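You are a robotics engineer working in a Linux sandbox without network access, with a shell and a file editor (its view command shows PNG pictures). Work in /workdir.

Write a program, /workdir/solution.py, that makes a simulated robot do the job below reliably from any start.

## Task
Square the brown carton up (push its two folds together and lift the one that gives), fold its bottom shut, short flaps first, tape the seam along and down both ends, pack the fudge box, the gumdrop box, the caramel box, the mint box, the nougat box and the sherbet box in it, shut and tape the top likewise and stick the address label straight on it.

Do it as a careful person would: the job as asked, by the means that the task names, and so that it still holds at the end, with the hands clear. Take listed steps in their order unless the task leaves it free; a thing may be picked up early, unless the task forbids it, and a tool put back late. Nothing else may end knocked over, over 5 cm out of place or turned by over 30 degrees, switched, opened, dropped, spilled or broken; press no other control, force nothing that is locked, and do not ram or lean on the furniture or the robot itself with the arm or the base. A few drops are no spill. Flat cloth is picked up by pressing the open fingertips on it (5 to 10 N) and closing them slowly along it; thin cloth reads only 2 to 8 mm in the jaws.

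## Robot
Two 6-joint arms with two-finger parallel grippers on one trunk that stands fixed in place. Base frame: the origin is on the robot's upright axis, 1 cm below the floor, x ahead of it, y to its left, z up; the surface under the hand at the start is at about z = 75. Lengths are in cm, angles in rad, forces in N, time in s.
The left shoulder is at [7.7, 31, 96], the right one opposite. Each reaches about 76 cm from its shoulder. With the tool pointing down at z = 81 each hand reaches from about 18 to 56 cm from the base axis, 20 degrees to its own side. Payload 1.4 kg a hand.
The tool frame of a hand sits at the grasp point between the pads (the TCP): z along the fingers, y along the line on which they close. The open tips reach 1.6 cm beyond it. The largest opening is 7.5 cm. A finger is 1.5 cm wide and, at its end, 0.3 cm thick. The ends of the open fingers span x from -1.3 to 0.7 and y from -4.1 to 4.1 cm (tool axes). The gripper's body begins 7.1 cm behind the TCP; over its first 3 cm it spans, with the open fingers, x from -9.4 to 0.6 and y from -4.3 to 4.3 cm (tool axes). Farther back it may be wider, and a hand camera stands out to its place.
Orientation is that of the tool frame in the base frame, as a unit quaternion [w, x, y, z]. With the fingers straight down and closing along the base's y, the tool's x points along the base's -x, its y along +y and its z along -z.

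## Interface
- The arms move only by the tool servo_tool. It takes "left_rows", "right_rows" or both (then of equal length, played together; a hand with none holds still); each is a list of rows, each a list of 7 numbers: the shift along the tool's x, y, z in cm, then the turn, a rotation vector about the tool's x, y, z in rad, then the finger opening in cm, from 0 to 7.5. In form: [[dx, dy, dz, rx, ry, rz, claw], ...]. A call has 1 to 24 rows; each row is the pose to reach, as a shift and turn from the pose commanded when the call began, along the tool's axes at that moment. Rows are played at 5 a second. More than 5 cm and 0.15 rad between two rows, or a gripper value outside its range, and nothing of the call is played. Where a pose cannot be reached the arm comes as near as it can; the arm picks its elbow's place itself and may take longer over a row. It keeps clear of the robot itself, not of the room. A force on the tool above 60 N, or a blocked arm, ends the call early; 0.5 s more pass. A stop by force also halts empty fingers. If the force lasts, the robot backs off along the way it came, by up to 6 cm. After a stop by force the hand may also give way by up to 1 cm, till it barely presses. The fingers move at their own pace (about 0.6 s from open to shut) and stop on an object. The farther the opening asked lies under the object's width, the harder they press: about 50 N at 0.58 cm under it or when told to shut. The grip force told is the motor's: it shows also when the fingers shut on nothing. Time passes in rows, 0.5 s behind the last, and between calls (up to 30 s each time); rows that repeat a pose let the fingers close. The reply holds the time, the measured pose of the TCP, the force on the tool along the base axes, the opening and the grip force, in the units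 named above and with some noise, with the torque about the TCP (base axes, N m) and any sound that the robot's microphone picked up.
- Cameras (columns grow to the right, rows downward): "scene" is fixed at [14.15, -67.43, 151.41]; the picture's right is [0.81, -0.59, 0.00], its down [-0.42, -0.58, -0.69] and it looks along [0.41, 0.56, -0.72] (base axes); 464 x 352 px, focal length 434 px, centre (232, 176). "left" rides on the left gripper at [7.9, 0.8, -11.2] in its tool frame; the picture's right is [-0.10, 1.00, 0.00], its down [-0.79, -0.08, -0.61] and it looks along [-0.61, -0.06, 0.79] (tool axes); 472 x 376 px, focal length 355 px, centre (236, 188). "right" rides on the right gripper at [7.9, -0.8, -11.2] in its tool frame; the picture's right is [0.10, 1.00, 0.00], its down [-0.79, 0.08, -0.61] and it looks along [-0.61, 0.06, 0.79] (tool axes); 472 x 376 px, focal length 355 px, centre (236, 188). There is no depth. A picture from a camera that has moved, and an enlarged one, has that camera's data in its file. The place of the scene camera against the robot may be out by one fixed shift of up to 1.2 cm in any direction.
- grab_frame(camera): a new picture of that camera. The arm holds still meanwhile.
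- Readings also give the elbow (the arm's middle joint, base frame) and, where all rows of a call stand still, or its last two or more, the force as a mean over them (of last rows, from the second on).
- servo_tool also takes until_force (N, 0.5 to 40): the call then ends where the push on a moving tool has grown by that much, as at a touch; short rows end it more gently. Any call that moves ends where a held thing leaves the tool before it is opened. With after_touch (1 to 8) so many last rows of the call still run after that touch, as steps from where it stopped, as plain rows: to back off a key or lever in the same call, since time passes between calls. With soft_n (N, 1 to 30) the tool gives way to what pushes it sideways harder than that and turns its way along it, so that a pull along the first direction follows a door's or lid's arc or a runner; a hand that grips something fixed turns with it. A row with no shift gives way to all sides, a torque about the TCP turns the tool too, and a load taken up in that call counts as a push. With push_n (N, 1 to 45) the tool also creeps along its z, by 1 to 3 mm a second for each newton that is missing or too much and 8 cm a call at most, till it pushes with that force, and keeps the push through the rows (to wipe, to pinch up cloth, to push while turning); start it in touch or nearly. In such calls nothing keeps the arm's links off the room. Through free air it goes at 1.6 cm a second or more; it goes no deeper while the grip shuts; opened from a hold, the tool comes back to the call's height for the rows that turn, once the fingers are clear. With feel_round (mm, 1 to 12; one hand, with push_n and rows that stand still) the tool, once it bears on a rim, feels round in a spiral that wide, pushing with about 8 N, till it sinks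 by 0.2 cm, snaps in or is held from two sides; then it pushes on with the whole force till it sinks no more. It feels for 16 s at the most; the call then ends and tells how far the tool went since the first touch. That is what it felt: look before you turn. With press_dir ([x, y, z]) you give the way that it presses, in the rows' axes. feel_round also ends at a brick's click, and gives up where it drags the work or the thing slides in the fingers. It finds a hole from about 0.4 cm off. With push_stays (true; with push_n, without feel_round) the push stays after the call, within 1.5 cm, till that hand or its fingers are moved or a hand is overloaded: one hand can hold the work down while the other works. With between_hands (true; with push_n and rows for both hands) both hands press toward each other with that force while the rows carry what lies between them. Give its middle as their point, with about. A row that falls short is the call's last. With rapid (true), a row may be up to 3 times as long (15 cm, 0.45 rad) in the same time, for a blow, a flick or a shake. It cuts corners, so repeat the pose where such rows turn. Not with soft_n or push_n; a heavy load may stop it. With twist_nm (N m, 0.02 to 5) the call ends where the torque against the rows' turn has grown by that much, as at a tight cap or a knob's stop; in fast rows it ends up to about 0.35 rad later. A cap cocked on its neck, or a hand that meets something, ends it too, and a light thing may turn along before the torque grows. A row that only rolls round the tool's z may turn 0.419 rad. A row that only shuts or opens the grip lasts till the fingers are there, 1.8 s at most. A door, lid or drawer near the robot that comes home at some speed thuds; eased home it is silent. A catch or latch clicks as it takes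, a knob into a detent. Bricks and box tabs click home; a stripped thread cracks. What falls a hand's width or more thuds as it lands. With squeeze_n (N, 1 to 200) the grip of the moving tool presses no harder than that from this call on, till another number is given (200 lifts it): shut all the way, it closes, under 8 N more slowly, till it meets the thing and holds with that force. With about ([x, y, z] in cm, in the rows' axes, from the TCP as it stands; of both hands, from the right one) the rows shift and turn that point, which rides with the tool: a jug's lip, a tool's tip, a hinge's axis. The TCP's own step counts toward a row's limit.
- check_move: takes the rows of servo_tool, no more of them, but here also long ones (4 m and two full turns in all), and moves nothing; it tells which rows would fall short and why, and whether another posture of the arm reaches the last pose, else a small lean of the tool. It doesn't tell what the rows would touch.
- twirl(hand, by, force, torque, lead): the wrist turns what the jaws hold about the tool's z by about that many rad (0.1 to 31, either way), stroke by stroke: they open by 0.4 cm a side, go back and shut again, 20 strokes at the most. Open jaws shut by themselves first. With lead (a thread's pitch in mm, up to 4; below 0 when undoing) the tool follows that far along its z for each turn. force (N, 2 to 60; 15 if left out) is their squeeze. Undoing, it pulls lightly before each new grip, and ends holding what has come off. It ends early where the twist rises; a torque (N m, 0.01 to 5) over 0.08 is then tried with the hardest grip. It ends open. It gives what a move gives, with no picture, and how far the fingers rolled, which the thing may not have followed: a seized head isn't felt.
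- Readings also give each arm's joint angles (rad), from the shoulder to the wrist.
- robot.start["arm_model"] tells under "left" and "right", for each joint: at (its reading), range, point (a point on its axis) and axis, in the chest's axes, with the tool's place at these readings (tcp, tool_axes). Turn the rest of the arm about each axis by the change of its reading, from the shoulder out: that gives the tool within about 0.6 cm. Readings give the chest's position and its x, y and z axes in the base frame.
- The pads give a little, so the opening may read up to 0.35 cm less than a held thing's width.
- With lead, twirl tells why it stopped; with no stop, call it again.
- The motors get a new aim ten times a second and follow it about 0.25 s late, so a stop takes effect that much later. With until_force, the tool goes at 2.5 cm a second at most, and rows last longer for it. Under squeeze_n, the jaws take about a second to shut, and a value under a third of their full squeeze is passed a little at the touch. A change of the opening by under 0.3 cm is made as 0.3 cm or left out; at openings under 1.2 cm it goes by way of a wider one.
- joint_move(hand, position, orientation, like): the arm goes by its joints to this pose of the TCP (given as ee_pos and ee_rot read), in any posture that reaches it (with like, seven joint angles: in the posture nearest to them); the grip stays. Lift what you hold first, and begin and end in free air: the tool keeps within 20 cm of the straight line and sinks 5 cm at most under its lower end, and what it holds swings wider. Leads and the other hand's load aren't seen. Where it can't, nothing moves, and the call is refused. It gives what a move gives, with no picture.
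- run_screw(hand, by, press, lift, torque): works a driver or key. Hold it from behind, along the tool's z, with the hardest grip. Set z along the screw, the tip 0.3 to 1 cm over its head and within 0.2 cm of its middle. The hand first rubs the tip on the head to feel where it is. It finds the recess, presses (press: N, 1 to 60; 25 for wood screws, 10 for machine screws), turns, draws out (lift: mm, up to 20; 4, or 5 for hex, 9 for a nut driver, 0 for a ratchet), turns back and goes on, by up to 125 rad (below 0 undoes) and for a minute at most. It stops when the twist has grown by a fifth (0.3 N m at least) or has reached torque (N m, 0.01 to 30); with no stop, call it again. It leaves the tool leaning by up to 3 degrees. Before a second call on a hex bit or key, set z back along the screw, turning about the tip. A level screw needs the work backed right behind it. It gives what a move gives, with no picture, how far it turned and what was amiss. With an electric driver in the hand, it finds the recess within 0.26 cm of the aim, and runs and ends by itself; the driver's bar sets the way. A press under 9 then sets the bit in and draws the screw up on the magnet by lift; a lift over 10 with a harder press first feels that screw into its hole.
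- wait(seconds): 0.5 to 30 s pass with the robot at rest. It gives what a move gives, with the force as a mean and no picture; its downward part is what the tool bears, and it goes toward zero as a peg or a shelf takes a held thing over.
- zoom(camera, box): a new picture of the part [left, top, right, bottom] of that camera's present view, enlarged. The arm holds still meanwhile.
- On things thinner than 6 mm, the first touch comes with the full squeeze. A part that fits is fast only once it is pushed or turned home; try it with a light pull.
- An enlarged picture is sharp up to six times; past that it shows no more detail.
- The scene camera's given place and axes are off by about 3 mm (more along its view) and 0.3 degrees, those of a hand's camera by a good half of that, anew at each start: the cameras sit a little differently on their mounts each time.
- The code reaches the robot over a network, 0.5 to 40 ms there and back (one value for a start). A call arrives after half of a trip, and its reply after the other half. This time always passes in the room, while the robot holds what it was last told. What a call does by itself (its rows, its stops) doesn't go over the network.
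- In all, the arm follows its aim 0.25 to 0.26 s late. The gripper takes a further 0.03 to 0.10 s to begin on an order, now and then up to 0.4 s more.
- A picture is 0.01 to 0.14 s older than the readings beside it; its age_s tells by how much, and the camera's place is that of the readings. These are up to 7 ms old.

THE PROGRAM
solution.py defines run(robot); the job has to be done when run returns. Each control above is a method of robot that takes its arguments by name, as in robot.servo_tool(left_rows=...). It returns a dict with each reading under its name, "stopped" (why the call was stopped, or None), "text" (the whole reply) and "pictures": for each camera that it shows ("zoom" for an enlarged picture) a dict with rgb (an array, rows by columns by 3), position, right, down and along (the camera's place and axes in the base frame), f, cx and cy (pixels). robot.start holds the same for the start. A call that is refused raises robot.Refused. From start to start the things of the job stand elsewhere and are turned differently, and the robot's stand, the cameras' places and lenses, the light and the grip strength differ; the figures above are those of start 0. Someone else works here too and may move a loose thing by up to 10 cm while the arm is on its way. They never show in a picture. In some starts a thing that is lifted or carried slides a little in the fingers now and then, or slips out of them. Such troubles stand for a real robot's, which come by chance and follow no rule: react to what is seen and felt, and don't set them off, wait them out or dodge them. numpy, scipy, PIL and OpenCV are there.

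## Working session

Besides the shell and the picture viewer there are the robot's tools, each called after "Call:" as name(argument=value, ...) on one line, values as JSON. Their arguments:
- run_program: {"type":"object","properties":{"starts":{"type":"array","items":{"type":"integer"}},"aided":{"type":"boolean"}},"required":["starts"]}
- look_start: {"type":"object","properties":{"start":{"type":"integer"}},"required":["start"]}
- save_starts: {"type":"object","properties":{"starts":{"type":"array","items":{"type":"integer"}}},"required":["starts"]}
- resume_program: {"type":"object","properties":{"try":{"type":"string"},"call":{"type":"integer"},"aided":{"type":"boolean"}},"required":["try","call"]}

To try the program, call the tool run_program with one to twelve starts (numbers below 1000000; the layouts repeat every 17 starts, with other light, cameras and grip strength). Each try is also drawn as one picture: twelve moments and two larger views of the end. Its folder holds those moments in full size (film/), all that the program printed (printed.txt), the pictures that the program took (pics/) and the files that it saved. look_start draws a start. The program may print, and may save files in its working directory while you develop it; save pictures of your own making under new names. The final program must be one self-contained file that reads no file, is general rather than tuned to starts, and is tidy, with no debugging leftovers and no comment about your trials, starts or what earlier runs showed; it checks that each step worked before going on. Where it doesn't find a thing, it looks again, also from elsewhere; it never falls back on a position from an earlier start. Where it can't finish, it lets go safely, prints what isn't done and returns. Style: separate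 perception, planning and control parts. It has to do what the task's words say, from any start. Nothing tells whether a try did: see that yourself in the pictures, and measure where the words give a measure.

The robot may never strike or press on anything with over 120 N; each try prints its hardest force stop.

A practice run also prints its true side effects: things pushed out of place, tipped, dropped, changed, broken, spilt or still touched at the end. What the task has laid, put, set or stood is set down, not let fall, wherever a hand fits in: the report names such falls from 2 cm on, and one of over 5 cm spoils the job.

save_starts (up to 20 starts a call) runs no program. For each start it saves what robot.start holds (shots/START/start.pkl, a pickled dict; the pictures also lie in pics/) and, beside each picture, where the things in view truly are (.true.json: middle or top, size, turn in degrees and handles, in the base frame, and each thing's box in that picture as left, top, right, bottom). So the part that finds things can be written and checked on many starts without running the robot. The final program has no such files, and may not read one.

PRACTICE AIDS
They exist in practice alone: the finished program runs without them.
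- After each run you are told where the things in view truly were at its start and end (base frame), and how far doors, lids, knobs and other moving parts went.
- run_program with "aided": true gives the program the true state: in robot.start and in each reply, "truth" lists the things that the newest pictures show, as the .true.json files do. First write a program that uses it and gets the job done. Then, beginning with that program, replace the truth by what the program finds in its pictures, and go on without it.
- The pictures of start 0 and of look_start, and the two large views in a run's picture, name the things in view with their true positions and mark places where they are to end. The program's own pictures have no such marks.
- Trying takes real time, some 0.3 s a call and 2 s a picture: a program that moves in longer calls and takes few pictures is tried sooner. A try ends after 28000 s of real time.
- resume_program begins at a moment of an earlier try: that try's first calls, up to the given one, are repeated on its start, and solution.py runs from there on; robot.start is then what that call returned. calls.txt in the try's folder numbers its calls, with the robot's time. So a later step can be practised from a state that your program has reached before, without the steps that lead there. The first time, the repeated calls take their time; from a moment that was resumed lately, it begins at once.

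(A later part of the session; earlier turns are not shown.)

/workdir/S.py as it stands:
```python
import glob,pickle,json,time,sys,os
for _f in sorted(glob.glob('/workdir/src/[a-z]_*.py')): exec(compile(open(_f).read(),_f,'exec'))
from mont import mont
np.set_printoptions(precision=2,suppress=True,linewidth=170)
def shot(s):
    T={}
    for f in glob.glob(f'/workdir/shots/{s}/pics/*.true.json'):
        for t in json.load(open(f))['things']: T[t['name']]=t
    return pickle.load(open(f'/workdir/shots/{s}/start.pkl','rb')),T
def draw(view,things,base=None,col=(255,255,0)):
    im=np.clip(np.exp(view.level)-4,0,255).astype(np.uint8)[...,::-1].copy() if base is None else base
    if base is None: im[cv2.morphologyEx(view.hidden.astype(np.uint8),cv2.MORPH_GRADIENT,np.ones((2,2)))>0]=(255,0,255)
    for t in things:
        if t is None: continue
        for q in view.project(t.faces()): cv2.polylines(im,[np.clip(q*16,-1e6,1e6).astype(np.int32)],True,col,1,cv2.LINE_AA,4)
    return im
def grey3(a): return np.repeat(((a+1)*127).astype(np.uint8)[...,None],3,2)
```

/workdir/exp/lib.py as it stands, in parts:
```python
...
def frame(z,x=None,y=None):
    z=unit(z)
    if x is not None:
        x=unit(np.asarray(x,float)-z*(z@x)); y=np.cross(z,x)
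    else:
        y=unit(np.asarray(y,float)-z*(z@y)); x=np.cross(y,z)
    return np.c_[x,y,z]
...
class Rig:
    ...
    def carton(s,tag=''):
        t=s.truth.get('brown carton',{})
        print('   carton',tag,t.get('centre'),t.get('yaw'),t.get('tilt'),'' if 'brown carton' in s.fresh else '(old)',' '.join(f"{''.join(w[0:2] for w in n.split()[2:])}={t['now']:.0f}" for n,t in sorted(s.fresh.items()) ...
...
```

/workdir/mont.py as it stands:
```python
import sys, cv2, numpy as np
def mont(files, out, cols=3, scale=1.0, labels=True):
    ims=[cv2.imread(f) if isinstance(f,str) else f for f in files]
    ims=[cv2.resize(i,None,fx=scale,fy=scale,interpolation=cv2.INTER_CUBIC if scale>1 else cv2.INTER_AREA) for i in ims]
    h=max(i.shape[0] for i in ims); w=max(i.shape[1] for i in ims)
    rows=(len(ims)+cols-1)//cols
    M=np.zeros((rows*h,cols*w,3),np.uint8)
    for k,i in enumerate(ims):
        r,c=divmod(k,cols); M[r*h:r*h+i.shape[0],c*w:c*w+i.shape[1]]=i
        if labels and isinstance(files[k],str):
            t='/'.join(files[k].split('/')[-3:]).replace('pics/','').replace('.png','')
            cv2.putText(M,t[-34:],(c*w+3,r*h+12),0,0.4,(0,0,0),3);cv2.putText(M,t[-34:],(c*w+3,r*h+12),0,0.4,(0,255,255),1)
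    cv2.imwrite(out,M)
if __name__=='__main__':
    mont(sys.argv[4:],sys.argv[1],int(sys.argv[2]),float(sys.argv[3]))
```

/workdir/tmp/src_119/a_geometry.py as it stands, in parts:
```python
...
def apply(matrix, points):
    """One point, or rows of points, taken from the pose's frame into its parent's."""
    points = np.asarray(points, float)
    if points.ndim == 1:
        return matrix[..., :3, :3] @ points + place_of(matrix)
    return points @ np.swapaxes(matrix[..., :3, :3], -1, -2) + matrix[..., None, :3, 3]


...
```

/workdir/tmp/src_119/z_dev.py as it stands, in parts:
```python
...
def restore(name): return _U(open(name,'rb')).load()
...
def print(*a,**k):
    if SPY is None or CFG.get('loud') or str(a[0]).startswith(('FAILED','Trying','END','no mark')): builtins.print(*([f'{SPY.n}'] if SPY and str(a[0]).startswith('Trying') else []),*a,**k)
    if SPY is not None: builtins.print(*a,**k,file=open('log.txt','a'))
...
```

```bash
cd /workdir && ./show Packer GunHandler Job
```

```text
# j_job.py
class Packer(Erector):
    """Puts the boxes into the carton with the left hand."""

    def plan_packing(self, box, packed):
        """The hand leans toward the middle, as the open fingers are wider than the box."""
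        arm, carton = self.hands.arm['left'], self.place.carton
        release, panels = box.size[1] + 0.8, carton.blocks()[:8]
        tilt, turn, closer = grid([-6, -3, 0, 3, 6, 9, 12], [0, 180], [0, 0.35, 0.7] if packed.x < 3 else [0])
        goals = (carton.frame @ packed.frame @ shift(closer, 0, 0.3 + 0.07 * np.abs(tilt))
                 @ rot_x(7 * np.sign(packed.y)) @ rot_y(tilt) @ rot_z(turn))
        room, entrance = (self.room(box, carton).plus(panels[::2], spare=0.2).plus(panels[1::2], spare=vec(0, spare, 0.3))
                          for spare in ((0.7, 1) if packed.x < 3 else (2, 2)))
        index, pick, put = plan_transfer(arm, box, goals, -0.006 * np.abs(tilt) - 0.15 * closer,
                                         self.room_round(box), room, release, neat=True)
        load = box_load(box, inverse(put) @ goals[index])
        return pick, load, plan_entry(arm, carton, put, max(1.8, 4.4 - packed.table), entrance, release), put

    def pack_box(self, name):
        hands, place = self.hands, self.place
        box = self.eyes.look_at_box(name)
        if place.carton.holds(box):
            return
        packed = packing_place(place.carton, box)
        try:
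            pick, load, entry, put = self.plan_packing(box, packed)
        except NoWay:
            if place.carton.is_near(self.packing_spot, 6, 12):
                return self.fetch_box(name, busy_ground(self.packing_area()))
            return self.set_on_spot(self.packing_spot)
        with self.carrying_box(name, 'left', pick, load):
            hands.travel('left', entry[0], self.room(box), step=3)
            hands.move(left=entry[1:], step=1.5)
            by_the_wall = pose(place.carton.way(0, 0.4 * np.sign(packed.y), 0.3)) @ entry[-1]
            by_the_wall, put = pose(place_of(entry[-1] - hands.tool('left')) * [1, 1, 0.5]) @ [by_the_wall, put]
            hands.move(left=[by_the_wall, by_the_wall, put], step=0.8)
        place.boxes[name] = box.set_at(place.carton.frame @ packed.frame)
        hands.grip(left=hands.opening('left') + 1)
        hands.move(left=[shift(z=2) @ put, *entry[-2::-1]], step=2)

    def pack(self, name):
        place = self.place
        self.until(lambda: place.carton.holds(place.boxes[name]) and place.boxes[name] not in self.eyes.fallen,
                   lambda: self.pack_box(name), tries=8)
        carton, box = place.carton, place.boxes.pop(name)
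        box = box.set_at(inverse(carton.frame) @ box.frame)
        if norm(box.place - packing_place(carton, box).place) < 2:
            place.carton = replace(carton, contents=(*carton.contents, box))
        else:
            place.carton = replace(carton, strays=(*carton.strays, box))
        self.eyes.look_at_carton(['left'], x=1, y=1, yaw=3)
# j_job.py
class GunHandler(Worker):
    """Takes up the tape gun and lays it down."""
    grasp = gun_home = gun_rest = None

    def bearing_gun(self, gun_pose, force=np.zeros(3)):
        """The pose to aim at so that the sagging arm has the gun here and pushes with its roller."""
        in_tool = inverse(self.grasp)
        return self.hands.arm['right'].exerting(gun_pose @ self.grasp, (Gun.WEIGHT * UP, apply(in_tool, Gun.WEIGHT_AT)),
                                                (force, apply(in_tool, Gun.ROLLER)))

    def fetch_gun(self, goal):
        """Push the gun about until it can be taken to the goal."""
        arms, place, limits = self.hands.arm, self.place, iter((-0.6, -0.6, -1, -np.inf))

        def attempt():
            place.gun = self.nudge(*plan_gun_nudge(arms, place, goal))

        self.until(lambda: rate_gun_grasps(arms['right'], self.room(place.gun), place.gun, goal)[-1].max() > next(limits),
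                   attempt, self.eyes.look_at_gun)

    def take_gun(self, hanging, goal):
        hands, place = self.hands, self.place
        hands.grip(right=OPEN)
        self.eyes.look_at_gun()
        if not hanging:
            self.fetch_gun(goal)
        elif not place.gun.is_near(goal, 3, 8):
            self.put_gun(goal)
            self.eyes.look_at_gun()
        gun = place.gun
        hands.grip(right=OPEN)
        self.grasp, pick = ((HANGING_GRASP, gun.own_frame @ HANGING_GRASP) if hanging
                            else plan_gun_grasp(hands.arm['right'], self.room(gun), gun, goal))
        hands.travel('right', shift(z=8) @ pick, self.room())
        hands.move(right=shift(z=5) @ pick)
        if not self.eyes.still_there(self.eyes.view('right'), gun, like_gun):
            raise Trouble('the tape gun has been moved')
        hands.move(right=pose(place_of(shift(z=5) @ pick - hands.tool('right'))) @ pick, step=1.5)
        hands.grip(right=0)
        if not 1.4 < hands.opening('right') < 2.8:
            raise Trouble('the tape gun is not well in the hand')
        hands.move(right=[self.bearing_gun(shift(z=up) @ pick @ inverse(self.grasp)) for up in (1, 10)], step=1)
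        hands.load['right'], self.place.gun = gun_load(self.grasp), None

    def lay_gun(self, gun):
        hands = self.hands
        hands.travel('right', self.bearing_gun(shift(z=10) @ gun.own_frame), self.room(), step=3)
        hands.move(right=[self.bearing_gun(shift(z=1) @ gun.own_frame), gun.own_frame @ self.grasp], step=1)
        hands.grip(right=6)
        hands.load['right'], self.place.gun = None, gun
        hands.move(right=shift(z=9) @ gun.own_frame @ self.grasp)

    @contextlib.contextmanager
    def carrying_gun(self, hanging, goal):
        """Take up the gun, and lay it at the goal afterwards, also after trouble."""
        hands = self.hands
        self.persist(lambda: self.take_gun(hanging, goal))
        try:
            yield
            self.lay_gun(goal)
        except Trouble:
            self.let_go(['left'])
            if hands.load['right'] is not None and hands.holds('right'):
                hands.draw_back('right', 8, UP)
                self.lay_gun(goal)
            elif not self.place.gun:
                hands.load['right'], self.place.gun = None, self.eyes.lose(goal.moved_to(hands.tool('right') @ inverse(self.grasp)))
            raise

    def put_gun(self, goal):
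        """Lay the gun at the goal, unless that is where it was last laid."""
        def attempt():
            with self.carrying_gun(False, goal):
                pass

        self.until(lambda: self.place.gun is goal, attempt)

    def ready_gun(self):
        """Turn the gun aside so that it can be gripped for taping."""
        self.gun_home = self.eyes.look_at_gun()
        self.gun_rest = plan_gun_rest(self.hands.arm['right'], self.place, self.spot)
        self.put_gun(self.gun_rest)

    def return_gun(self):
        self.put_gun(self.gun_home)
# j_job.py
class Job(Folder, Packer, Taper, Labeller):

    def steps(self):
        return [('look over the table', self.survey),
                ('lay the tape gun ready', self.ready_gun),
                ('make room for the carton', self.gather_boxes),
                ('square the carton up', self.square_up),
                ('stand it bottom up', self.stand_bottom_up),
                ('fold the short bottom flaps', self.fold_short_bottom_flaps),
                ('fold the long bottom flaps', self.fold_long_bottom_flaps),
                ('tape the bottom', self.tape),
                ('lay the carton on its side', self.lay_on_side),
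                ('stand it on its bottom', self.stand_on_bottom),
                ('spread the top flaps', self.spread_flaps),
                *((f'pack the {name} box', lambda name=name: self.pack(name)) for name in BOXES),
                ('fold the short top flaps', self.fold_short_top_flaps),
                ('fold the long top flaps', self.fold_long_top_flaps),
                ('tape the top', self.tape),
                ('stick the label on', self.label),
                ('put the tape gun back', self.return_gun),
                ('take the hands clear', self.clear_hands)]
```

```bash
cd /workdir && grep -v "let_go\|draw_back\|sync" runs/119_start195/log.txt | head -50 | cut -c1-230
```

```text
#0 look over the  @67 26s
   79 . take_gun:14 | r tip 34.6 -1.9 5.5 lag -0.0 0.1 0.1 F -1 -1 1 g7.5/0
   81 . take_gun:17 | r tip 34.6 -1.9 0.6 lag 0.0 0.2 -0.0 F 1 1 1 g7.5/0
   83 . take_gun:21 | r tip 34.5 -1.7 10.4 lag 0.3 0.8 1.0 F 1 -1 -6 g2.2/50
   85 . lay_gun:3 | r tip 41.1 -0.8 0.6 lag -0.2 0.1 -0.1 F 1 2 4 g2.2/50
   87 . lay_gun:6 | r tip 40.9 -0.9 9.4 lag 0.1 0.3 0.1 F -1 -0 -2 g6.0/0
#1 lay the tape g @87 2s
   92 gumdrop (29.7,23.4,16) [8.4 5.4 3. ] (array([-0.1,  0.2, -0.1]), 0, [5.4, 8.4, 3.0])
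   96 . lower:4 | l tip -46.4 -19.0 5.4 lag 0.0 0.0 -0.1 F 0 -1 1 g7.5/0
   97 . lower:4 | l tip -46.4 -19.1 4.6 lag 0.1 0.1 -0.0 F -0 0 2 g7.5/0
   98 . lower:4 | l tip -46.4 -19.1 4.1 lag 0.0 0.3 0.1 F 1 -1 -0 g7.5/0
   99 . lower:4 | l tip -46.4 -18.8 0.7 lag 0.1 0.1 -0.0 F 0 -0 2 g7.5/0
   114 gripped [(5.42, 4.2), (5.97, 0.1)]
   115 . take_box:9 | l tip -46.4 -18.7 6.0 lag 0.1 -0.3 0.6 F 1 -0 -4 g5.4/4
   117 . lower:4 | l tip -62.1 -17.2 3.5 lag 0.2 -0.5 0.6 F 0 -0 -0 g5.4/5
   118 . lower:4 | l tip -61.7 -17.8 0.6 lag 0.1 -0.3 0.5 F 1 0 -1 g5.4/4
   120 . move_box:10 | l tip -61.8 -17.8 5.4 lag -0.0 0.1 0.1 F 1 1 -2 g7.5/0
   126 fudge (23.4,3.6,44) [8.6 5.6 3.7] (array([-0.2,  0.1, -0.1]), 0, [5.6, 8.6, 3.7])
   129 . lower:4 | l tip -27.5 -18.4 5.8 lag -0.0 -0.1 -0.0 F -0 -1 2 g7.5/0
   130 . lower:4 | l tip -27.7 -18.7 5.0 lag 0.1 -0.0 0.1 F 0 1 1 g7.5/0
   131 . lower:4 | l tip -27.6 -18.7 4.6 lag 0.2 0.1 0.1 F -0 -1 0 g7.5/0
   132 . lower:4 | l tip -27.5 -18.6 1.1 lag 0.1 0.1 0.0 F -1 -2 1 g7.5/0
   147 gripped [(5.6, 3.7), (5.97, 0.1)]
   148 . take_box:9 | l tip -27.8 -19.0 6.5 lag 0.2 0.4 0.5 F 2 -1 -4 g5.6/3
   151 . lower:4 | l tip -63.6 0.8 6.2 lag 0.4 -1.7 -1.7 F 2 -1 4 g5.6/4
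   152 . lower:4 | l tip -64.2 1.6 3.3 lag 1.3 -4.0 -3.7 F 0 2 6 g5.6/4
   156 . carrying_box:12 | l tip -27.1 -18.6 2.0 lag -0.4 0.1 -1.1 F -0 -0 8 g5.6/4
Trying again: something lies where the fudge box is to go
   171 fudge (25.6,4.1,130) [8.1 5.2 3.4] (array([ 0.2, -1.3, -2.7]), 86, [5.6, 8.6, 3.7])
   174 fudge (25.5,5.5,134) [5.6 3.7 8.7] (array([-0. ,  0.1, -0.1]), 90, [5.6, 8.6, 3.7])
   177 . lower:4 | l tip -28.4 -18.4 10.3 lag -0.0 0.1 -0.0 F -0 -2 1 g7.5/0
   178 . lower:4 | l tip -28.4 -18.3 9.5 lag -0.0 0.0 -0.0 F 0 -1 1 g7.5/0
   179 . lower:4 | l tip -28.4 -18.3 9.1 lag -0.0 0.0 -0.0 F -0 0 1 g7.5/0
   180 . lower:4 | l tip -28.4 -18.3 5.5 lag -0.0 0.0 -0.1 F -0 -1 1 g7.5/0
   235 gripped [(3.68, 4.1), (7.48, 0.1)]
   236 . take_box:9 | l tip -28.6 -18.6 10.8 lag 0.1 0.2 0.6 F -1 0 -5 g3.6/4
   238 . lower:4 | l tip -62.2 -5.2 8.3 lag -0.0 0.0 0.7 F -2 2 -1 g3.6/4
   239 . lower:4 | l tip -62.2 -5.4 5.6 lag -0.0 0.1 0.5 F -1 0 2 g3.6/4
   241 . move_box:10 | l tip -62.2 -5.3 10.3 lag 0.0 0.1 0.2 F 2 -3 -0 g7.5/0
   249 sherbet (33.5,13.7,1) [7.8 5.2 3.2] (array([ 0. ,  0.2, -0.1]), 0, [5.2, 7.8, 3.2])
   252 . lower:4 | l tip -38.4 -12.0 5.3 lag 0.0 -0.0 -0.0 F -0 0 2 g7.5/0
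   253 . lower:4 | l tip -38.4 -12.1 4.5 lag 0.0 0.0 0.1 F -0 1 2 g7.5/0
   254 . lower:4 | l tip -38.4 -12.1 4.1 lag 0.0 0.1 0.0 F -1 1 1 g7.5/0
   255 . lower:4 | l tip -38.4 -12.1 0.5 lag 0.0 0.1 0.0 F -0 1 1 g7.5/0
   272 gripped [(5.16, 5.0), (7.48, 0.0)]
   273 . take_box:9 | l tip -38.6 -12.5 6.1 lag 0.2 0.5 0.4 F 1 -1 -3 g5.2/4
   275 . lower:4 | l tip -54.8 1.7 3.5 lag -0.1 0.4 0.5 F 1 2 -1 g5.2/5
   276 . lower:4 | l tip -54.9 2.1 0.5 lag -0.0 0.5 0.4 F 1 -1 -0 g5.2/5
   278 . move_box:10 | l tip -54.8 2.1 5.3 lag -0.0 0.1 0.1 F 1 1 -2 g7.5/0
   286 caramel (46.8,7.2,76) [8.  5.3 3.5] (array([ 0.1,  0.1, -0.1]), 0, [5.4, 8.1, 3.5])
```

```bash
cd /workdir && sed -n 146,160p runs/119_start195/calls.txt | cut -c1-400; ls runs/119_start195 | head -40; ls runs/119_start195/pics | head -60
```

```text
146 224.8 s servo_tool
147 225.6 s servo_tool
148 227.1 s servo_tool
149 230.5 s servo_tool
150 233.8 s servo_tool
151 234.7 s servo_tool
152 236.3 s servo_tool
153 238.4 s servo_tool
154 242.0 s servo_tool
155 245.6 s servo_tool
156 247.1 s servo_tool
157 247.8 s servo_tool
158 248.7 s servo_tool
159 250.0 s servo_tool
160 250.8 s servo_tool
calls.txt
dbg0717.png
dbg0719.png
dbg0733.png
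dbg0751.png
dbg1299.png
fail.pkl
film
film.png
log.txt
look0072.pkl
look0077.pkl
look0092.pkl
look0126.pkl
look0171.pkl
look0174.pkl
look0249.pkl
look0286.pkl
look0320.pkl
look0335.pkl
look0368.pkl
look0388.pkl
look0391.pkl
look0426.pkl
look0438.pkl
look0462.pkl
look0483.pkl
look0502.pkl
look0518.pkl
look0533.pkl
look0556.pkl
look0569.pkl
look0585.pkl
look0596.pkl
look0611.pkl
look0629.pkl
look0643.pkl
look0657.pkl
look0671.pkl
look0685.pkl
000_left.json
000_left.png
000_right.json
000_right.png
000_scene.json
000_scene.png
005_scene.json
005_scene.png
006_zoom.json
006_zoom.png
007_zoom.json
007_zoom.png
008_zoom.json
008_zoom.png
009_zoom.json
009_zoom.png
011_left.json
011_left.png
014_left.json
014_left.png
016_left.json
016_left.png
018_left.json
018_left.png
021_left.json
021_left.png
023_left.json
023_left.png
025_left.json
025_left.png
028_left.json
028_left.png
031_left.json
031_left.png
034_left.json
034_left.png
038_left.json
038_left.png
040_left.json
040_left.png
042_left.json
042_left.png
046_right.json
046_right.png
049_right.json
049_right.png
051_right.json
051_right.png
054_right.json
054_right.png
056_right.json
056_right.png
059_right.json
059_right.png
061_right.json
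061_right.png
064_right.json
064_right.png
066_right.json
066_right.png
```

```bash
cd /workdir && cat src/z_dev.py
```

```text
# ---- development harness (not in the final build) ----
import pickle, time, traceback
np.set_printoptions(precision=2, suppress=True, linewidth=160)
class Spy:
    def __init__(s, robot):
        s.r=robot; s.start=robot.start; s.Refused=robot.Refused; s.n=0; s.truth={}; s.fresh={}; s.log=[]; s.take(robot.start); s.said=set(); s.pics=0
    def take(s, r):
        s.last=r
        if 'truth' in r: s.fresh.update({t['name']:t for t in r['truth']}); s.truth.update(s.fresh)
    def __getattr__(s, name):
        def f(**k):
            s.n+=1; r=getattr(s.r,name)(**k)
            if name in('servo_tool','wait') and 'travel' not in [f.name for f in traceback.extract_stack()]: s.fresh={}
            s.take(r)
            if name in('grab_frame','zoom'): s.pics+=1
            for l in r['text'].split('\n'):
                if not l.startswith(('left_','right_','clock','chest','left joints allow','right joints allow')) and 'times; it has' not in l and 'stops so far' not in l and l.strip() and l!='taken' and 'rip' not in l.split(): print(f'   [{s.n}]',l[:140])
            return r
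        return f
import json, os, sys
CFG=json.load(open('/workdir/dev.json'))
WALLS={'front':(0,8.65),'back':(0,-8.65),'left':(-12.2,0),'right':(12.2,0)}
def true_carton(F):
    """middle, yaw, tilt, angles from the true state"""
    g=lambda n:F.get('brown carton '+n); A={n.split()[2][0]+n.split()[3][0]:t['now'] for n,t in F.items() if 'now' in t and n.startswith('brown')}
    th=A.get('rw',A.get('lw',180-A.get('bw',np.nan))); A['rw']=th; th=90 if np.isnan(th) else th; P,Q=[],[]
    for w,(x,y) in WALLS.items():
        c=np.array([x-y*cos(th),y*sin(th),0]); t=F.get('brown carton') if w=='front' else g(w+' wall'); d=np.array([np.sign(y),0,0]) if y else np.sign(x)*np.array([cos(th),-sin(th),0])
        if t: P.append(c); Q.append(t['centre'])
        for e,s in (('bottom',-1),('top',1)):
            t=g(f'{w} {e} flap')
            if t: p=c+[0,0,s*(4.7 if x else 5.07)]; P+=[p,p+8*s*d]; Q+=[t['pivot'],np.array(t['pivot'])+8*np.array(t['axis'])]
    if len(P)<3: return None
    P,Q=np.array(P,float),np.array(Q,float); R=Rotation.align_vectors(Q-Q.mean(0),P-P.mean(0))[0].as_matrix()
    true_carton.R=R
    return Q.mean(0)-R@P.mean(0),wrap(bearing(R[:,0])+90,180)-90,np.degrees(np.arccos(min(1,abs(R[2,2])))),A
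def tc(tag=''):
    t=true_carton(SPY.fresh)
    if t is None: return tag+' (no truth)'
    m,yaw,tilt,A=t; m=apply(JOB.dev['G'],m); end='t' if JOB.place.carton.other_end_shut else 'b'
    return f"{tag} T({m[0]:.1f},{m[1]:.1f},{yaw+bearing(JOB.dev['G'][:3,0]):.0f}) t{tilt:.0f} c{A.get('rw',A.get('lw',0)):.0f} "+' '.join(f'{k}{v:.0f}' for k,v in sorted(A.items()) if k[1]!='w' and abs(v)>1.5 and (k[1]==end or abs(v-90)>4))
def dbg(tag='',size=50,at=None):
    v=JOB.eyes.close_up(JOB.place.carton.point(0,0,12) if at is None else at,size); cv2.imwrite(f'dbg{SPY.n:04d}.png',np.clip(np.exp(v.level)-4,0,255).astype(np.uint8)[...,::-1] if 'zoom' not in SPY.last['pictures'] else SPY.last['pictures']['zoom']['rgb'][...,::-1])
    if tag!='': print('  ',SPY.n,tc(str(tag)))
def lag(tag='',hs=HANDS):
    h=JOB.hands; R=JOB.place.carton.frame[:3,:3]; F=lambda v,n=1:' '.join(f'{x:.{n}f}' for x in v)
    print('  ',SPY.n,tag,*[f"| {k[0]} tip {F(apply(inverse(JOB.place.carton.frame),h.fingertip(k)))} lag {F((apply(h.order[k],FINGERTIP)-apply(h.read_pose(k),FINGERTIP))@R)} F {F(np.array(h.reading[k+'_contact_force'])@R,0)} g{h.opening(k):.1f}/{h.reading[k+'_finger_force']:.0f}" for k in hs])
def _wrap(cls,name,after):
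    f=getattr(cls,name)
    def g(s,*a,**k):
        r=f(s,*a,**k); after(s,r,*a); return r
    setattr(cls,name,g)
def _seen(s,c,*a):
    if CFG.get('v',1) and 'G' in JOB.dev: print(f"  {SPY.n} see({c.x:.1f},{c.y:.1f},{c.yaw:.0f}) c{c.corner:.0f} "+' '.join(f'{n}{getattr(c,n):.0f}' for n in FLAPS if abs(getattr(c,n))>1.5),tc('|'))
_wrap(Eyes,'look_at_carton',_seen)
SHOTS=[]
_wrap(Eyes,'shoot',lambda s,r,*a:SHOTS.append(r))
def _logged(name):
    f=getattr(Eyes,name)
    def g(s,*a,**k):
        import copy
        del SHOTS[:]; before=copy.deepcopy(s.place); r=None
        try: r=f(s,*a,**k); return r
        finally:
            if SPY: save(f'look{SPY.n:04d}.pkl',dict(name=name,before=before,a=a,k=k,shots=SHOTS,r=r,truth=SPY.fresh,cal=s.calibration,G=JOB.dev.get('G')))
    setattr(Eyes,name,g)
for _n in ('look_at_carton','look_at_box','look_at_gun','look_at_label','look_at_laid_label','look_at_tape','look_at_roller'): _logged(_n)
def _surveyed(s,r):
    t=SPY.truth.get('brown carton'); c=s.place.carton; JOB.dev['gun0']=SPY.truth.get('red tape gun')
    if t: m=apply(pose(t['centre'])@rot_z(t['yaw']),[8.5,0,0]); m[2]=t['foot_top_z'][0]; JOB.dev['G']=c.frame@inverse(pose(m)@rot_z(t['yaw']))
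_wrap(Eyes,'survey',_surveyed)
class _P(pickle.Pickler):
    def persistent_id(s,o):
        if isinstance(o,Spy): return 'SPY'
        if isinstance(o,type) and globals().get(o.__name__) is o: return o.__name__
class _U(pickle.Unpickler):
    def persistent_load(s,p): return globals()[p]
def save(name,o): _P(open(name,'wb')).dump(o)
def restore(name): return _U(open(name,'rb')).load()
SPY=None
import builtins
def print(*a,**k):
    if SPY is None or CFG.get('loud') or str(a[0]).startswith(('FAILED','Trying','END','no mark')): builtins.print(*([f'{SPY.n}'] if SPY and str(a[0]).startswith('Trying') else []),*a,**k)
    if SPY is not None: builtins.print(*a,**k,file=open('log.txt','a'))
def summary():
    T=SPY.truth; J=JOB; dbg('',40); t=true_carton(SPY.fresh) or true_carton(T); l=T['address label']; g=T.get('red tape gun'); g0=J.dev.get('gun0')
    print('END',tc(),'label',np.round(apply(inverse(pose(t[0])@rot_z(t[1])),l['centre']),1),'%.1f'%wrap(l['yaw']+90-t[1],180),l['foot_top_z'],'gun',g0 and (np.subtract(g['centre'],g0['centre']).round(1),g['yaw']-g0['yaw']))
def gun_in_hand(tag):
    J=JOB; h=J.hands; dbg('',50,h.tool('right')[:3,3]-8*UP); t=SPY.fresh.get('red tape gun')
    if t and 'handles' in t:
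        F=inverse(h.tool('right')@inverse(J.grasp))@J.dev['G']; print('  ',SPY.n,tag,'gun centre',(apply(F,t['centre'])-[15.35,1.69,0]).round(1),'handle',apply(F,t['handles'][0]).round(1),'roller',J.roller().round(1),tc())
def _around(cls,name,before=None,after=None):
    f=getattr(cls,name)
    def g(s,*a,**k):
        on=SPY is not None and 'G' in JOB.dev
        if on and before: before(s,*a)
        r=f(s,*a,**k)
        if on and after: after(s,r,*a)
        return r
    setattr(cls,name,g)
_around(Taper,'tape_first_half',lambda s:gun_in_hand('start'),lambda s,r:gun_in_hand('half'))
_around(Taper,'tape_second_half',None,lambda s,r:gun_in_hand('end'))
_around(Taper,'roll',None,lambda s,r,*st:print('     ',SPY.n,np.round(st[-1],1),s.roller().round(1)))
_around(Eyes,'look_at_roller',None,lambda s,r,*a:gun_in_hand('seen %s'%r.round(1)))
_mv=Hands.move
def _move(s,*a,**k):
    who=sys._getframe(1); tag=f'{who.f_code.co_name}:{who.f_lineno-who.f_code.co_firstlineno}'
    if SPY is not None and who.f_code.co_name in CFG.get('split',[]):
        hs=[h for h in HANDS if h in k]
        for i in range(len(np.reshape(k[hs[0]],(-1,4,4)))):
            _mv(s,*a,**{**k,**{h:np.reshape(k[h],(-1,4,4))[i] for h in hs}}); lag(f'. {tag}/{i}',hs); dbg('   =')
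            with contextlib.suppress(Exception): print('        ',tips())
        return
    try: return _mv(s,*a,**k)
    finally:
        if SPY is not None and 'G' in JOB.dev and who.f_code.co_name!='roll':
            lag('. '+tag,[h for h in HANDS if h in k or s.busy(h)])
            if {f.name for f in traceback.extract_stack()}&set(CFG.get('trace',[])): dbg('   =')
Hands.move=_move
PLAYS=[]
def _travelled(s,r,h,*a):
    if s.load[h] is None: PLAYS.append((h,s.ordered_joints(h),s.ideal[h].solve(s.sent[h])[0],s.joints(h))); save('plays.pkl',PLAYS)
_around(Hands,'travel',None,_travelled)
_around(Hands,'grip',None,lambda s,r,*a:a and print('  ',SPY.n,'gripped',[(s.opening(h),s.reading[h+'_finger_force']) for h in HANDS]))
_around(Hands,'aim_anew',lambda s,h,o:print('  ',SPY.n,'sync',h,place_of(s.order[h]-s.read_pose(h)).round(1)))
def _lab(s,l,*a):
    t=SPY.fresh.get('address label'); print('  ',SPY.n,'label (%.1f,%.1f,%.1f) b%.0f'%(l.x,l.y,l.yaw,l.bent),t and (apply(JOB.dev['G'],t['centre']).round(1),t['yaw']+90,t['foot_top_z']))
_around(Eyes,'look_at_laid_label',None,_lab); _around(Eyes,'look_at_label',None,_lab)
def _box(s,b,n):
    t=SPY.fresh.get(n+' box'); print('  ',SPY.n,n,'(%.1f,%.1f,%.0f)'%(b.x,b.y,b.yaw),b.size.round(1),t and ((place_of(b.middle)-apply(JOB.dev['G'],t['centre'])).round(1),round(wrap(b.yaw-t['yaw']-90,180)),t['size']))
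_around(Eyes,'look_at_box',None,_box)
def _packed(s,r,n):
    c=true_carton(SPY.fresh)
    if c: print('  ',SPY.n,'in:',*[f"{k[0]}{np.round(apply(inverse(pose(c[0])@rot_z(c[1])),t['centre']),1)}{wrap(t['yaw']+90-c[1],180):.0f}/{t['tilt']}" for k in BOXES for t in [SPY.fresh.get(k+' box')] if t and k not in s.place.boxes])
_around(Packer,'pack',None,_packed)
def run(robot):
    global SPY,JOB
    SPY=Spy(robot); first=0; key=lambda r:[r['clock'],r['left_ee_pos'],r['right_ee_pos']]
    if robot.start['clock']>0:
        import glob
        for f in sorted(glob.glob('/workdir/runs/*/mark*.json'))[::-1]:
            k=json.load(open(f))
            if abs(k[0]-robot.start['clock'])<4 and np.allclose(k[1:],key(robot.start)[1:],atol=.5): break
        else: print('no mark',key(robot.start)); return
        JOB,first,SPY.n,T=restore(f[:-4]+'pkl'); SPY.truth={**T,**SPY.truth}; N=Job(SPY)
        JOB.hands.__dict__.setdefault('sent',dict(JOB.hands.order))
        for a,b in ((JOB,N),(JOB.hands,N.hands),(JOB.eyes,N.eyes),(JOB.place,N.place)): a.__dict__.update({**b.__dict__,**a.__dict__})
    else: JOB=Job(SPY); JOB.dev={}
    for i,(what,step) in enumerate(JOB.steps()):
        if i<first: continue
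        t0=time.process_time()
        try: step()
        except Exception as e:
            print('FAILED',what,SPY.n,repr(e),' < '.join(f'{f.name}:{f.lineno}' for f in traceback.extract_tb(e.__traceback__)[::-1][:5])); save('fail.pkl',JOB)
            if 'G' in JOB.dev: dbg('end')
            return
        print(f'#{i} {what[:14]} @{SPY.n} {time.process_time()-t0:.0f}s'); save(f'mark{i}.pkl',(JOB,i+1,SPY.n,SPY.truth)); json.dump(key(JOB.hands.reading),open(f'mark{i}.json','w'))
        if i>=CFG.get('until',99): return
    if 'G' in JOB.dev: summary()


def tips():
    t=true_carton(SPY.fresh); h=JOB.hands
    return ' '.join(str(np.round(h.fingertip(k)[2]-JOB.place.table,1)) for k in HANDS)+' z%.1f'%(apply(JOB.dev['G'],t[0])[2]-JOB.place.table)+' inK '+' '.join(str(np.round(true_carton.R.T@(apply(inverse(JOB.dev['G']),h.fingertip(k))-t[0]),1)) for k in HANDS)
```

```bash
cd /workdir && export PYTHONPATH=$PYTHONPATH:.:tmp OMP_NUM_THREADS=1 OPENBLAS_NUM_THREADS=1 && cat > tmp/q1.py <<'E'
from S import *
d=restore('runs/119_start195/look0126.pkl'); p=d['before']
print(p.carton.frame.round(2)); 
for t in ([-63.6,0.8,6.2],[-64.2,1.6,3.3],[-62.9,-2.4,-0.4],[-62.2,-5.2,0],[-61.7,-17.8,0]): print(apply(p.carton.frame,t).round(1))
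for n,b in p.boxes.items(): print(n,b.place.round(1),b.yaw,b.size)
print(p.table,p.edge if hasattr(p,'edge') else None); print(p.feeder)
for k,t in d['truth'].items():
    if not k.startswith('brown'): print(k,t.get('centre'),t.get('size'))
E
python tmp/q1.py; ./show free_spots room_of Workplace
```

```text
[[ -0.26   0.97   0.    35.52]
 [ -0.97  -0.26   0.   -26.46]
 [  0.     0.     1.    74.86]
 [  0.     0.     0.     1.  ]]
[52.8 34.7 81.1]
[53.8 35.1 78.2]
[49.6 34.9 74.5]
[46.7 35.  74.9]
[34.4 37.7 74.9]
fudge [23.6  3.5 74.9] 44.60875392808932 [8.54 5.55 3.63]
nougat [61.  -9.7 74.9] 84.7217515660969 [8.6  4.78 3.01]
sherbet [33.2 13.  74.9] -0.5889530740163067 [7.89 5.23 3.27]
caramel [46.8  7.3 74.9] 75.31078141985512 [8.08 5.39 3.5 ]
mint [59.5 -0.4 74.9] 8.596299501628996 [7.62 4.92 2.38]
gumdrop [35.  38.  74.9] 15.42216131873867 [8.44 5.41 3.03]
74.86333669082273 None
# g_plans.py
def free_spots(arm, box, place, busy, room):
    """Frames that are clear of the busy ground, and where the hand can take the box again in this room; with their merits.

    Best are those that allow the pitches needed for packing, and then the outermost, as they leave space for more boxes.
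    """
    x, y, turn = grid(np.arange(20, 66, 1.5), np.arange(14, 66, 1.5), np.arange(-90, 90, 22.5))
    boxes = replace(box, x=x, y=y, table=place.table, yaw=bearing([x - 6, y - 30]) + turn)
    space = distance_to(place.things(box), boxes.patch((-4, 4), (-4, 4), 4)).min(1)
    apart, inside, reach = cdist(boxes.place, busy).min(1) - 4.5, place.inside_edges(boxes.place), np.hypot(x - 6, y - 30)
    merit = (0.08 * np.minimum(space, 2) + 0.005 * np.minimum(apart, 22) + 0.03 * np.minimum(inside, 5)
             - 0.015 * np.abs(reach - np.clip(reach, 27, 47)) - 0.4 * sin(turn) ** 2)
    free = np.flatnonzero((space > 0.7) & (apart > 0) & (inside > 3.5))
    picks = boxes.frame[free, None] @ box_grasps(box, 0, *grid([-18, -36, 6, -48], [0, 180]))
    possible = rate_paths(arm, from_above(picks.reshape(-1, 4, 4), 5), room, OPEN, 0).reshape(-1, 4, 2).max(2) > 0.1
    merit[free] += 0.2 * possible[:, :2].sum(1)
    free = free[possible.any(1)]
    best = free[np.argsort(-merit[free])[:200:1 + (len(free) > 100)]]
    return np.concatenate([boxes.frame[best], boxes.frame[best] @ rot_z(180)]), np.tile(merit[best], 2)
# f_planning.py
def room_of(place, *without):
    return Room(place.table, tuple(block for thing in place.things(*without) for block in thing.blocks()))
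# c_things.py
class Workplace:
    """Where everything was last seen. The table's edges have their x pointing off it."""
    carton: Carton = None
    gun: Gun = None
    label: Label = None
    board: Board = None
    boxes: dict = field(default_factory=dict)
    edges: list = field(default_factory=list)

    table = property(lambda self: self.carton.table)

    def things(self, *without):
        things = [self.carton, self.gun, self.label, self.board, *self.boxes.values()]
        return [thing for thing in things if thing and not any(thing is other for other in without)]

    def inside_edges(self, points):
        return np.min([(edge.place - points) @ edge.way(1, 0, 0) for edge in self.edges], 0)Traceback (most recent call last):
  File "/workdir/tmp/q1.py", line 6, in <module>
    print(p.table,p.edge if hasattr(p,'edge') else None); print(p.feeder)
                                                                ^^^^^^^^
AttributeError: 'Workplace' object has no attribute 'feeder'
```

View /workdir/runs/119_start195/pics/000_scene.png

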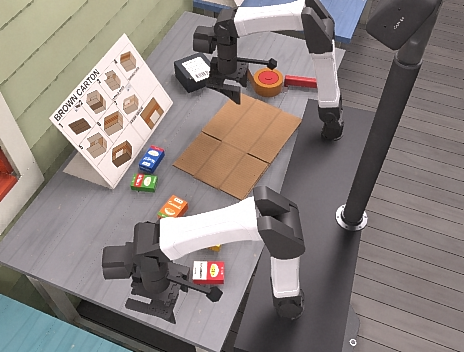

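```bash
cd /workdir && grep -v "let_go\|draw_back" runs/119_start194/log.txt | tail -32 | cut -c1-230; cat runs/119_start194/printed.txt | tail; sed -n 780,796p runs/119_start194/calls.txt
```

```text
   747 . lower:4 | l tip -8.8 33.6 5.3 lag 0.2 0.2 0.4 F 0 1 1 g7.5/0
   748 . lower:4 | l tip -8.7 33.7 4.9 lag 0.2 0.3 0.5 F -2 -2 1 g7.5/0
   749 . lower:4 | l tip -8.5 34.0 4.7 lag 0.1 0.1 0.2 F -3 -2 2 g7.5/0
   750 . lower:4 | l tip -8.7 33.8 0.9 lag 0.2 0.2 0.2 F -0 -0 1 g7.5/0
   767 gripped [(5.49, 4.9), (7.5, 0.0)]
   768 . take_box:9 | l tip -9.0 33.5 6.3 lag 0.4 0.3 0.6 F 1 1 -2 g5.5/4
   770 . pack_box:14 | l tip 7.6 3.2 5.0 lag 0.6 0.0 0.6 F -0 0 1 g5.5/4
   771 . pack_box:17 | l tip 8.2 3.4 1.7 lag 0.6 -0.2 0.4 F 1 -0 2 g5.5/3
   773 . pack_box:20 | l tip 5.3 1.5 22.1 lag 0.0 0.2 0.1 F -1 1 -1 g6.5/0
  777 see(43.2,5.6,-30) c88 F-4 L-20 | T(43.1,6.0,-30) t0 c88 ft-2 lt-16
   777 in: f[ 7.6  3.8 -2.8]1/0
#11 pack the fudge @777 3s
   782 gumdrop (23.5,27.2,70) [8.1 5.2 2.9] (array([-0.6,  0.1, -0. ]), 0, [5.2, 8.1, 2.9])
   787 gumdrop (23.4,27.2,70) [8.2 5.2 2.9] (array([-0.6,  0. , -0. ]), 0, [5.2, 8.1, 2.9])
   791 . drag_box:5 | l tip -28.0 8.8 2.8 lag 0.1 0.1 -0.1 F 1 1 3 g0.0/42
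   [793] heard: thud
   793 . drag_box:7 | l tip -37.3 35.1 2.3 lag -0.0 0.0 0.0 F -0 -2 0 g0.0/41
   794 . drag_box:8 | l tip -37.3 33.9 6.7 lag 0.0 0.1 0.3 F -1 -1 -1 g0.0/41
Trying again: the box is not to be seen
Trying again: the box is not to be seen
Trying again: the box is not to be seen
Trying again: the box is not to be seen
   874 gumdrop (49.6,29.8,169) [8.5 3.  5.4] (array([ 11. , -64.7,  75.2]), 81, [5.2, 8.1, 2.9])
   877 . lower:4 | l tip -7.2 23.8 7.0 lag 0.0 0.1 0.2 F -3 -2 1 g7.5/0
   878 . lower:4 | l tip -7.2 23.7 6.7 lag 0.0 0.3 0.0 F 0 -0 1 g7.5/0
   879 . lower:4 | l tip -7.2 24.0 6.0 lag 0.0 0.2 0.0 F 0 -0 1 g7.5/0
   880 . lower:4 | l tip -7.3 23.9 2.4 lag 0.1 0.2 0.1 F -0 0 2 g7.5/0
Trying again: the fingers do not meet the gumdrop box
Trying again: the box is not to be seen
Trying again: the box is not to be seen
FAILED pack the gumdrop box 999 Trouble('the box is not to be seen') look_for:2286 < look_at_box:2306 < g:3516 < g:3550 < pack_box:3174
   1000 end T(43.2,6.0,-30) t0 c88 ft-2 lt-15
264 Trying again: a move was cut short (stopped in row 1 (left hand): the held thing left the tool; the commanded pose is now the measured one)
308 Trying again: a move was cut short (stopped in row 8 (left hand): the held thing left the tool; the commanded pose is now the measured one)
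810 Trying again: the box is not to be seen
825 Trying again: the box is not to be seen
845 Trying again: the box is not to be seen
859 Trying again: the box is not to be seen
952 Trying again: the fingers do not meet the gumdrop box
975 Trying again: the box is not to be seen
995 Trying again: the box is not to be seen
FAILED pack the gumdrop box 999 Trouble('the box is not to be seen') look_for:2286 < look_at_box:2306 < g:3516 < g:3550 < pack_box:3174
780 1301.6 s servo_tool
781 1301.6 s grab_frame
782 1301.7 s zoom
783 1303.4 s servo_tool
784 1303.4 s grab_frame
785 1305.4 s servo_tool
786 1305.4 s grab_frame
787 1305.4 s zoom
788 1307.8 s servo_tool
789 1311.4 s servo_tool
790 1314.7 s servo_tool
791 1316.4 s servo_tool
792 1320.8 s servo_tool
793 1324.9 s servo_tool
794 1326.6 s servo_tool
795 1328.2 s servo_tool
796 1329.3 s servo_tool
```

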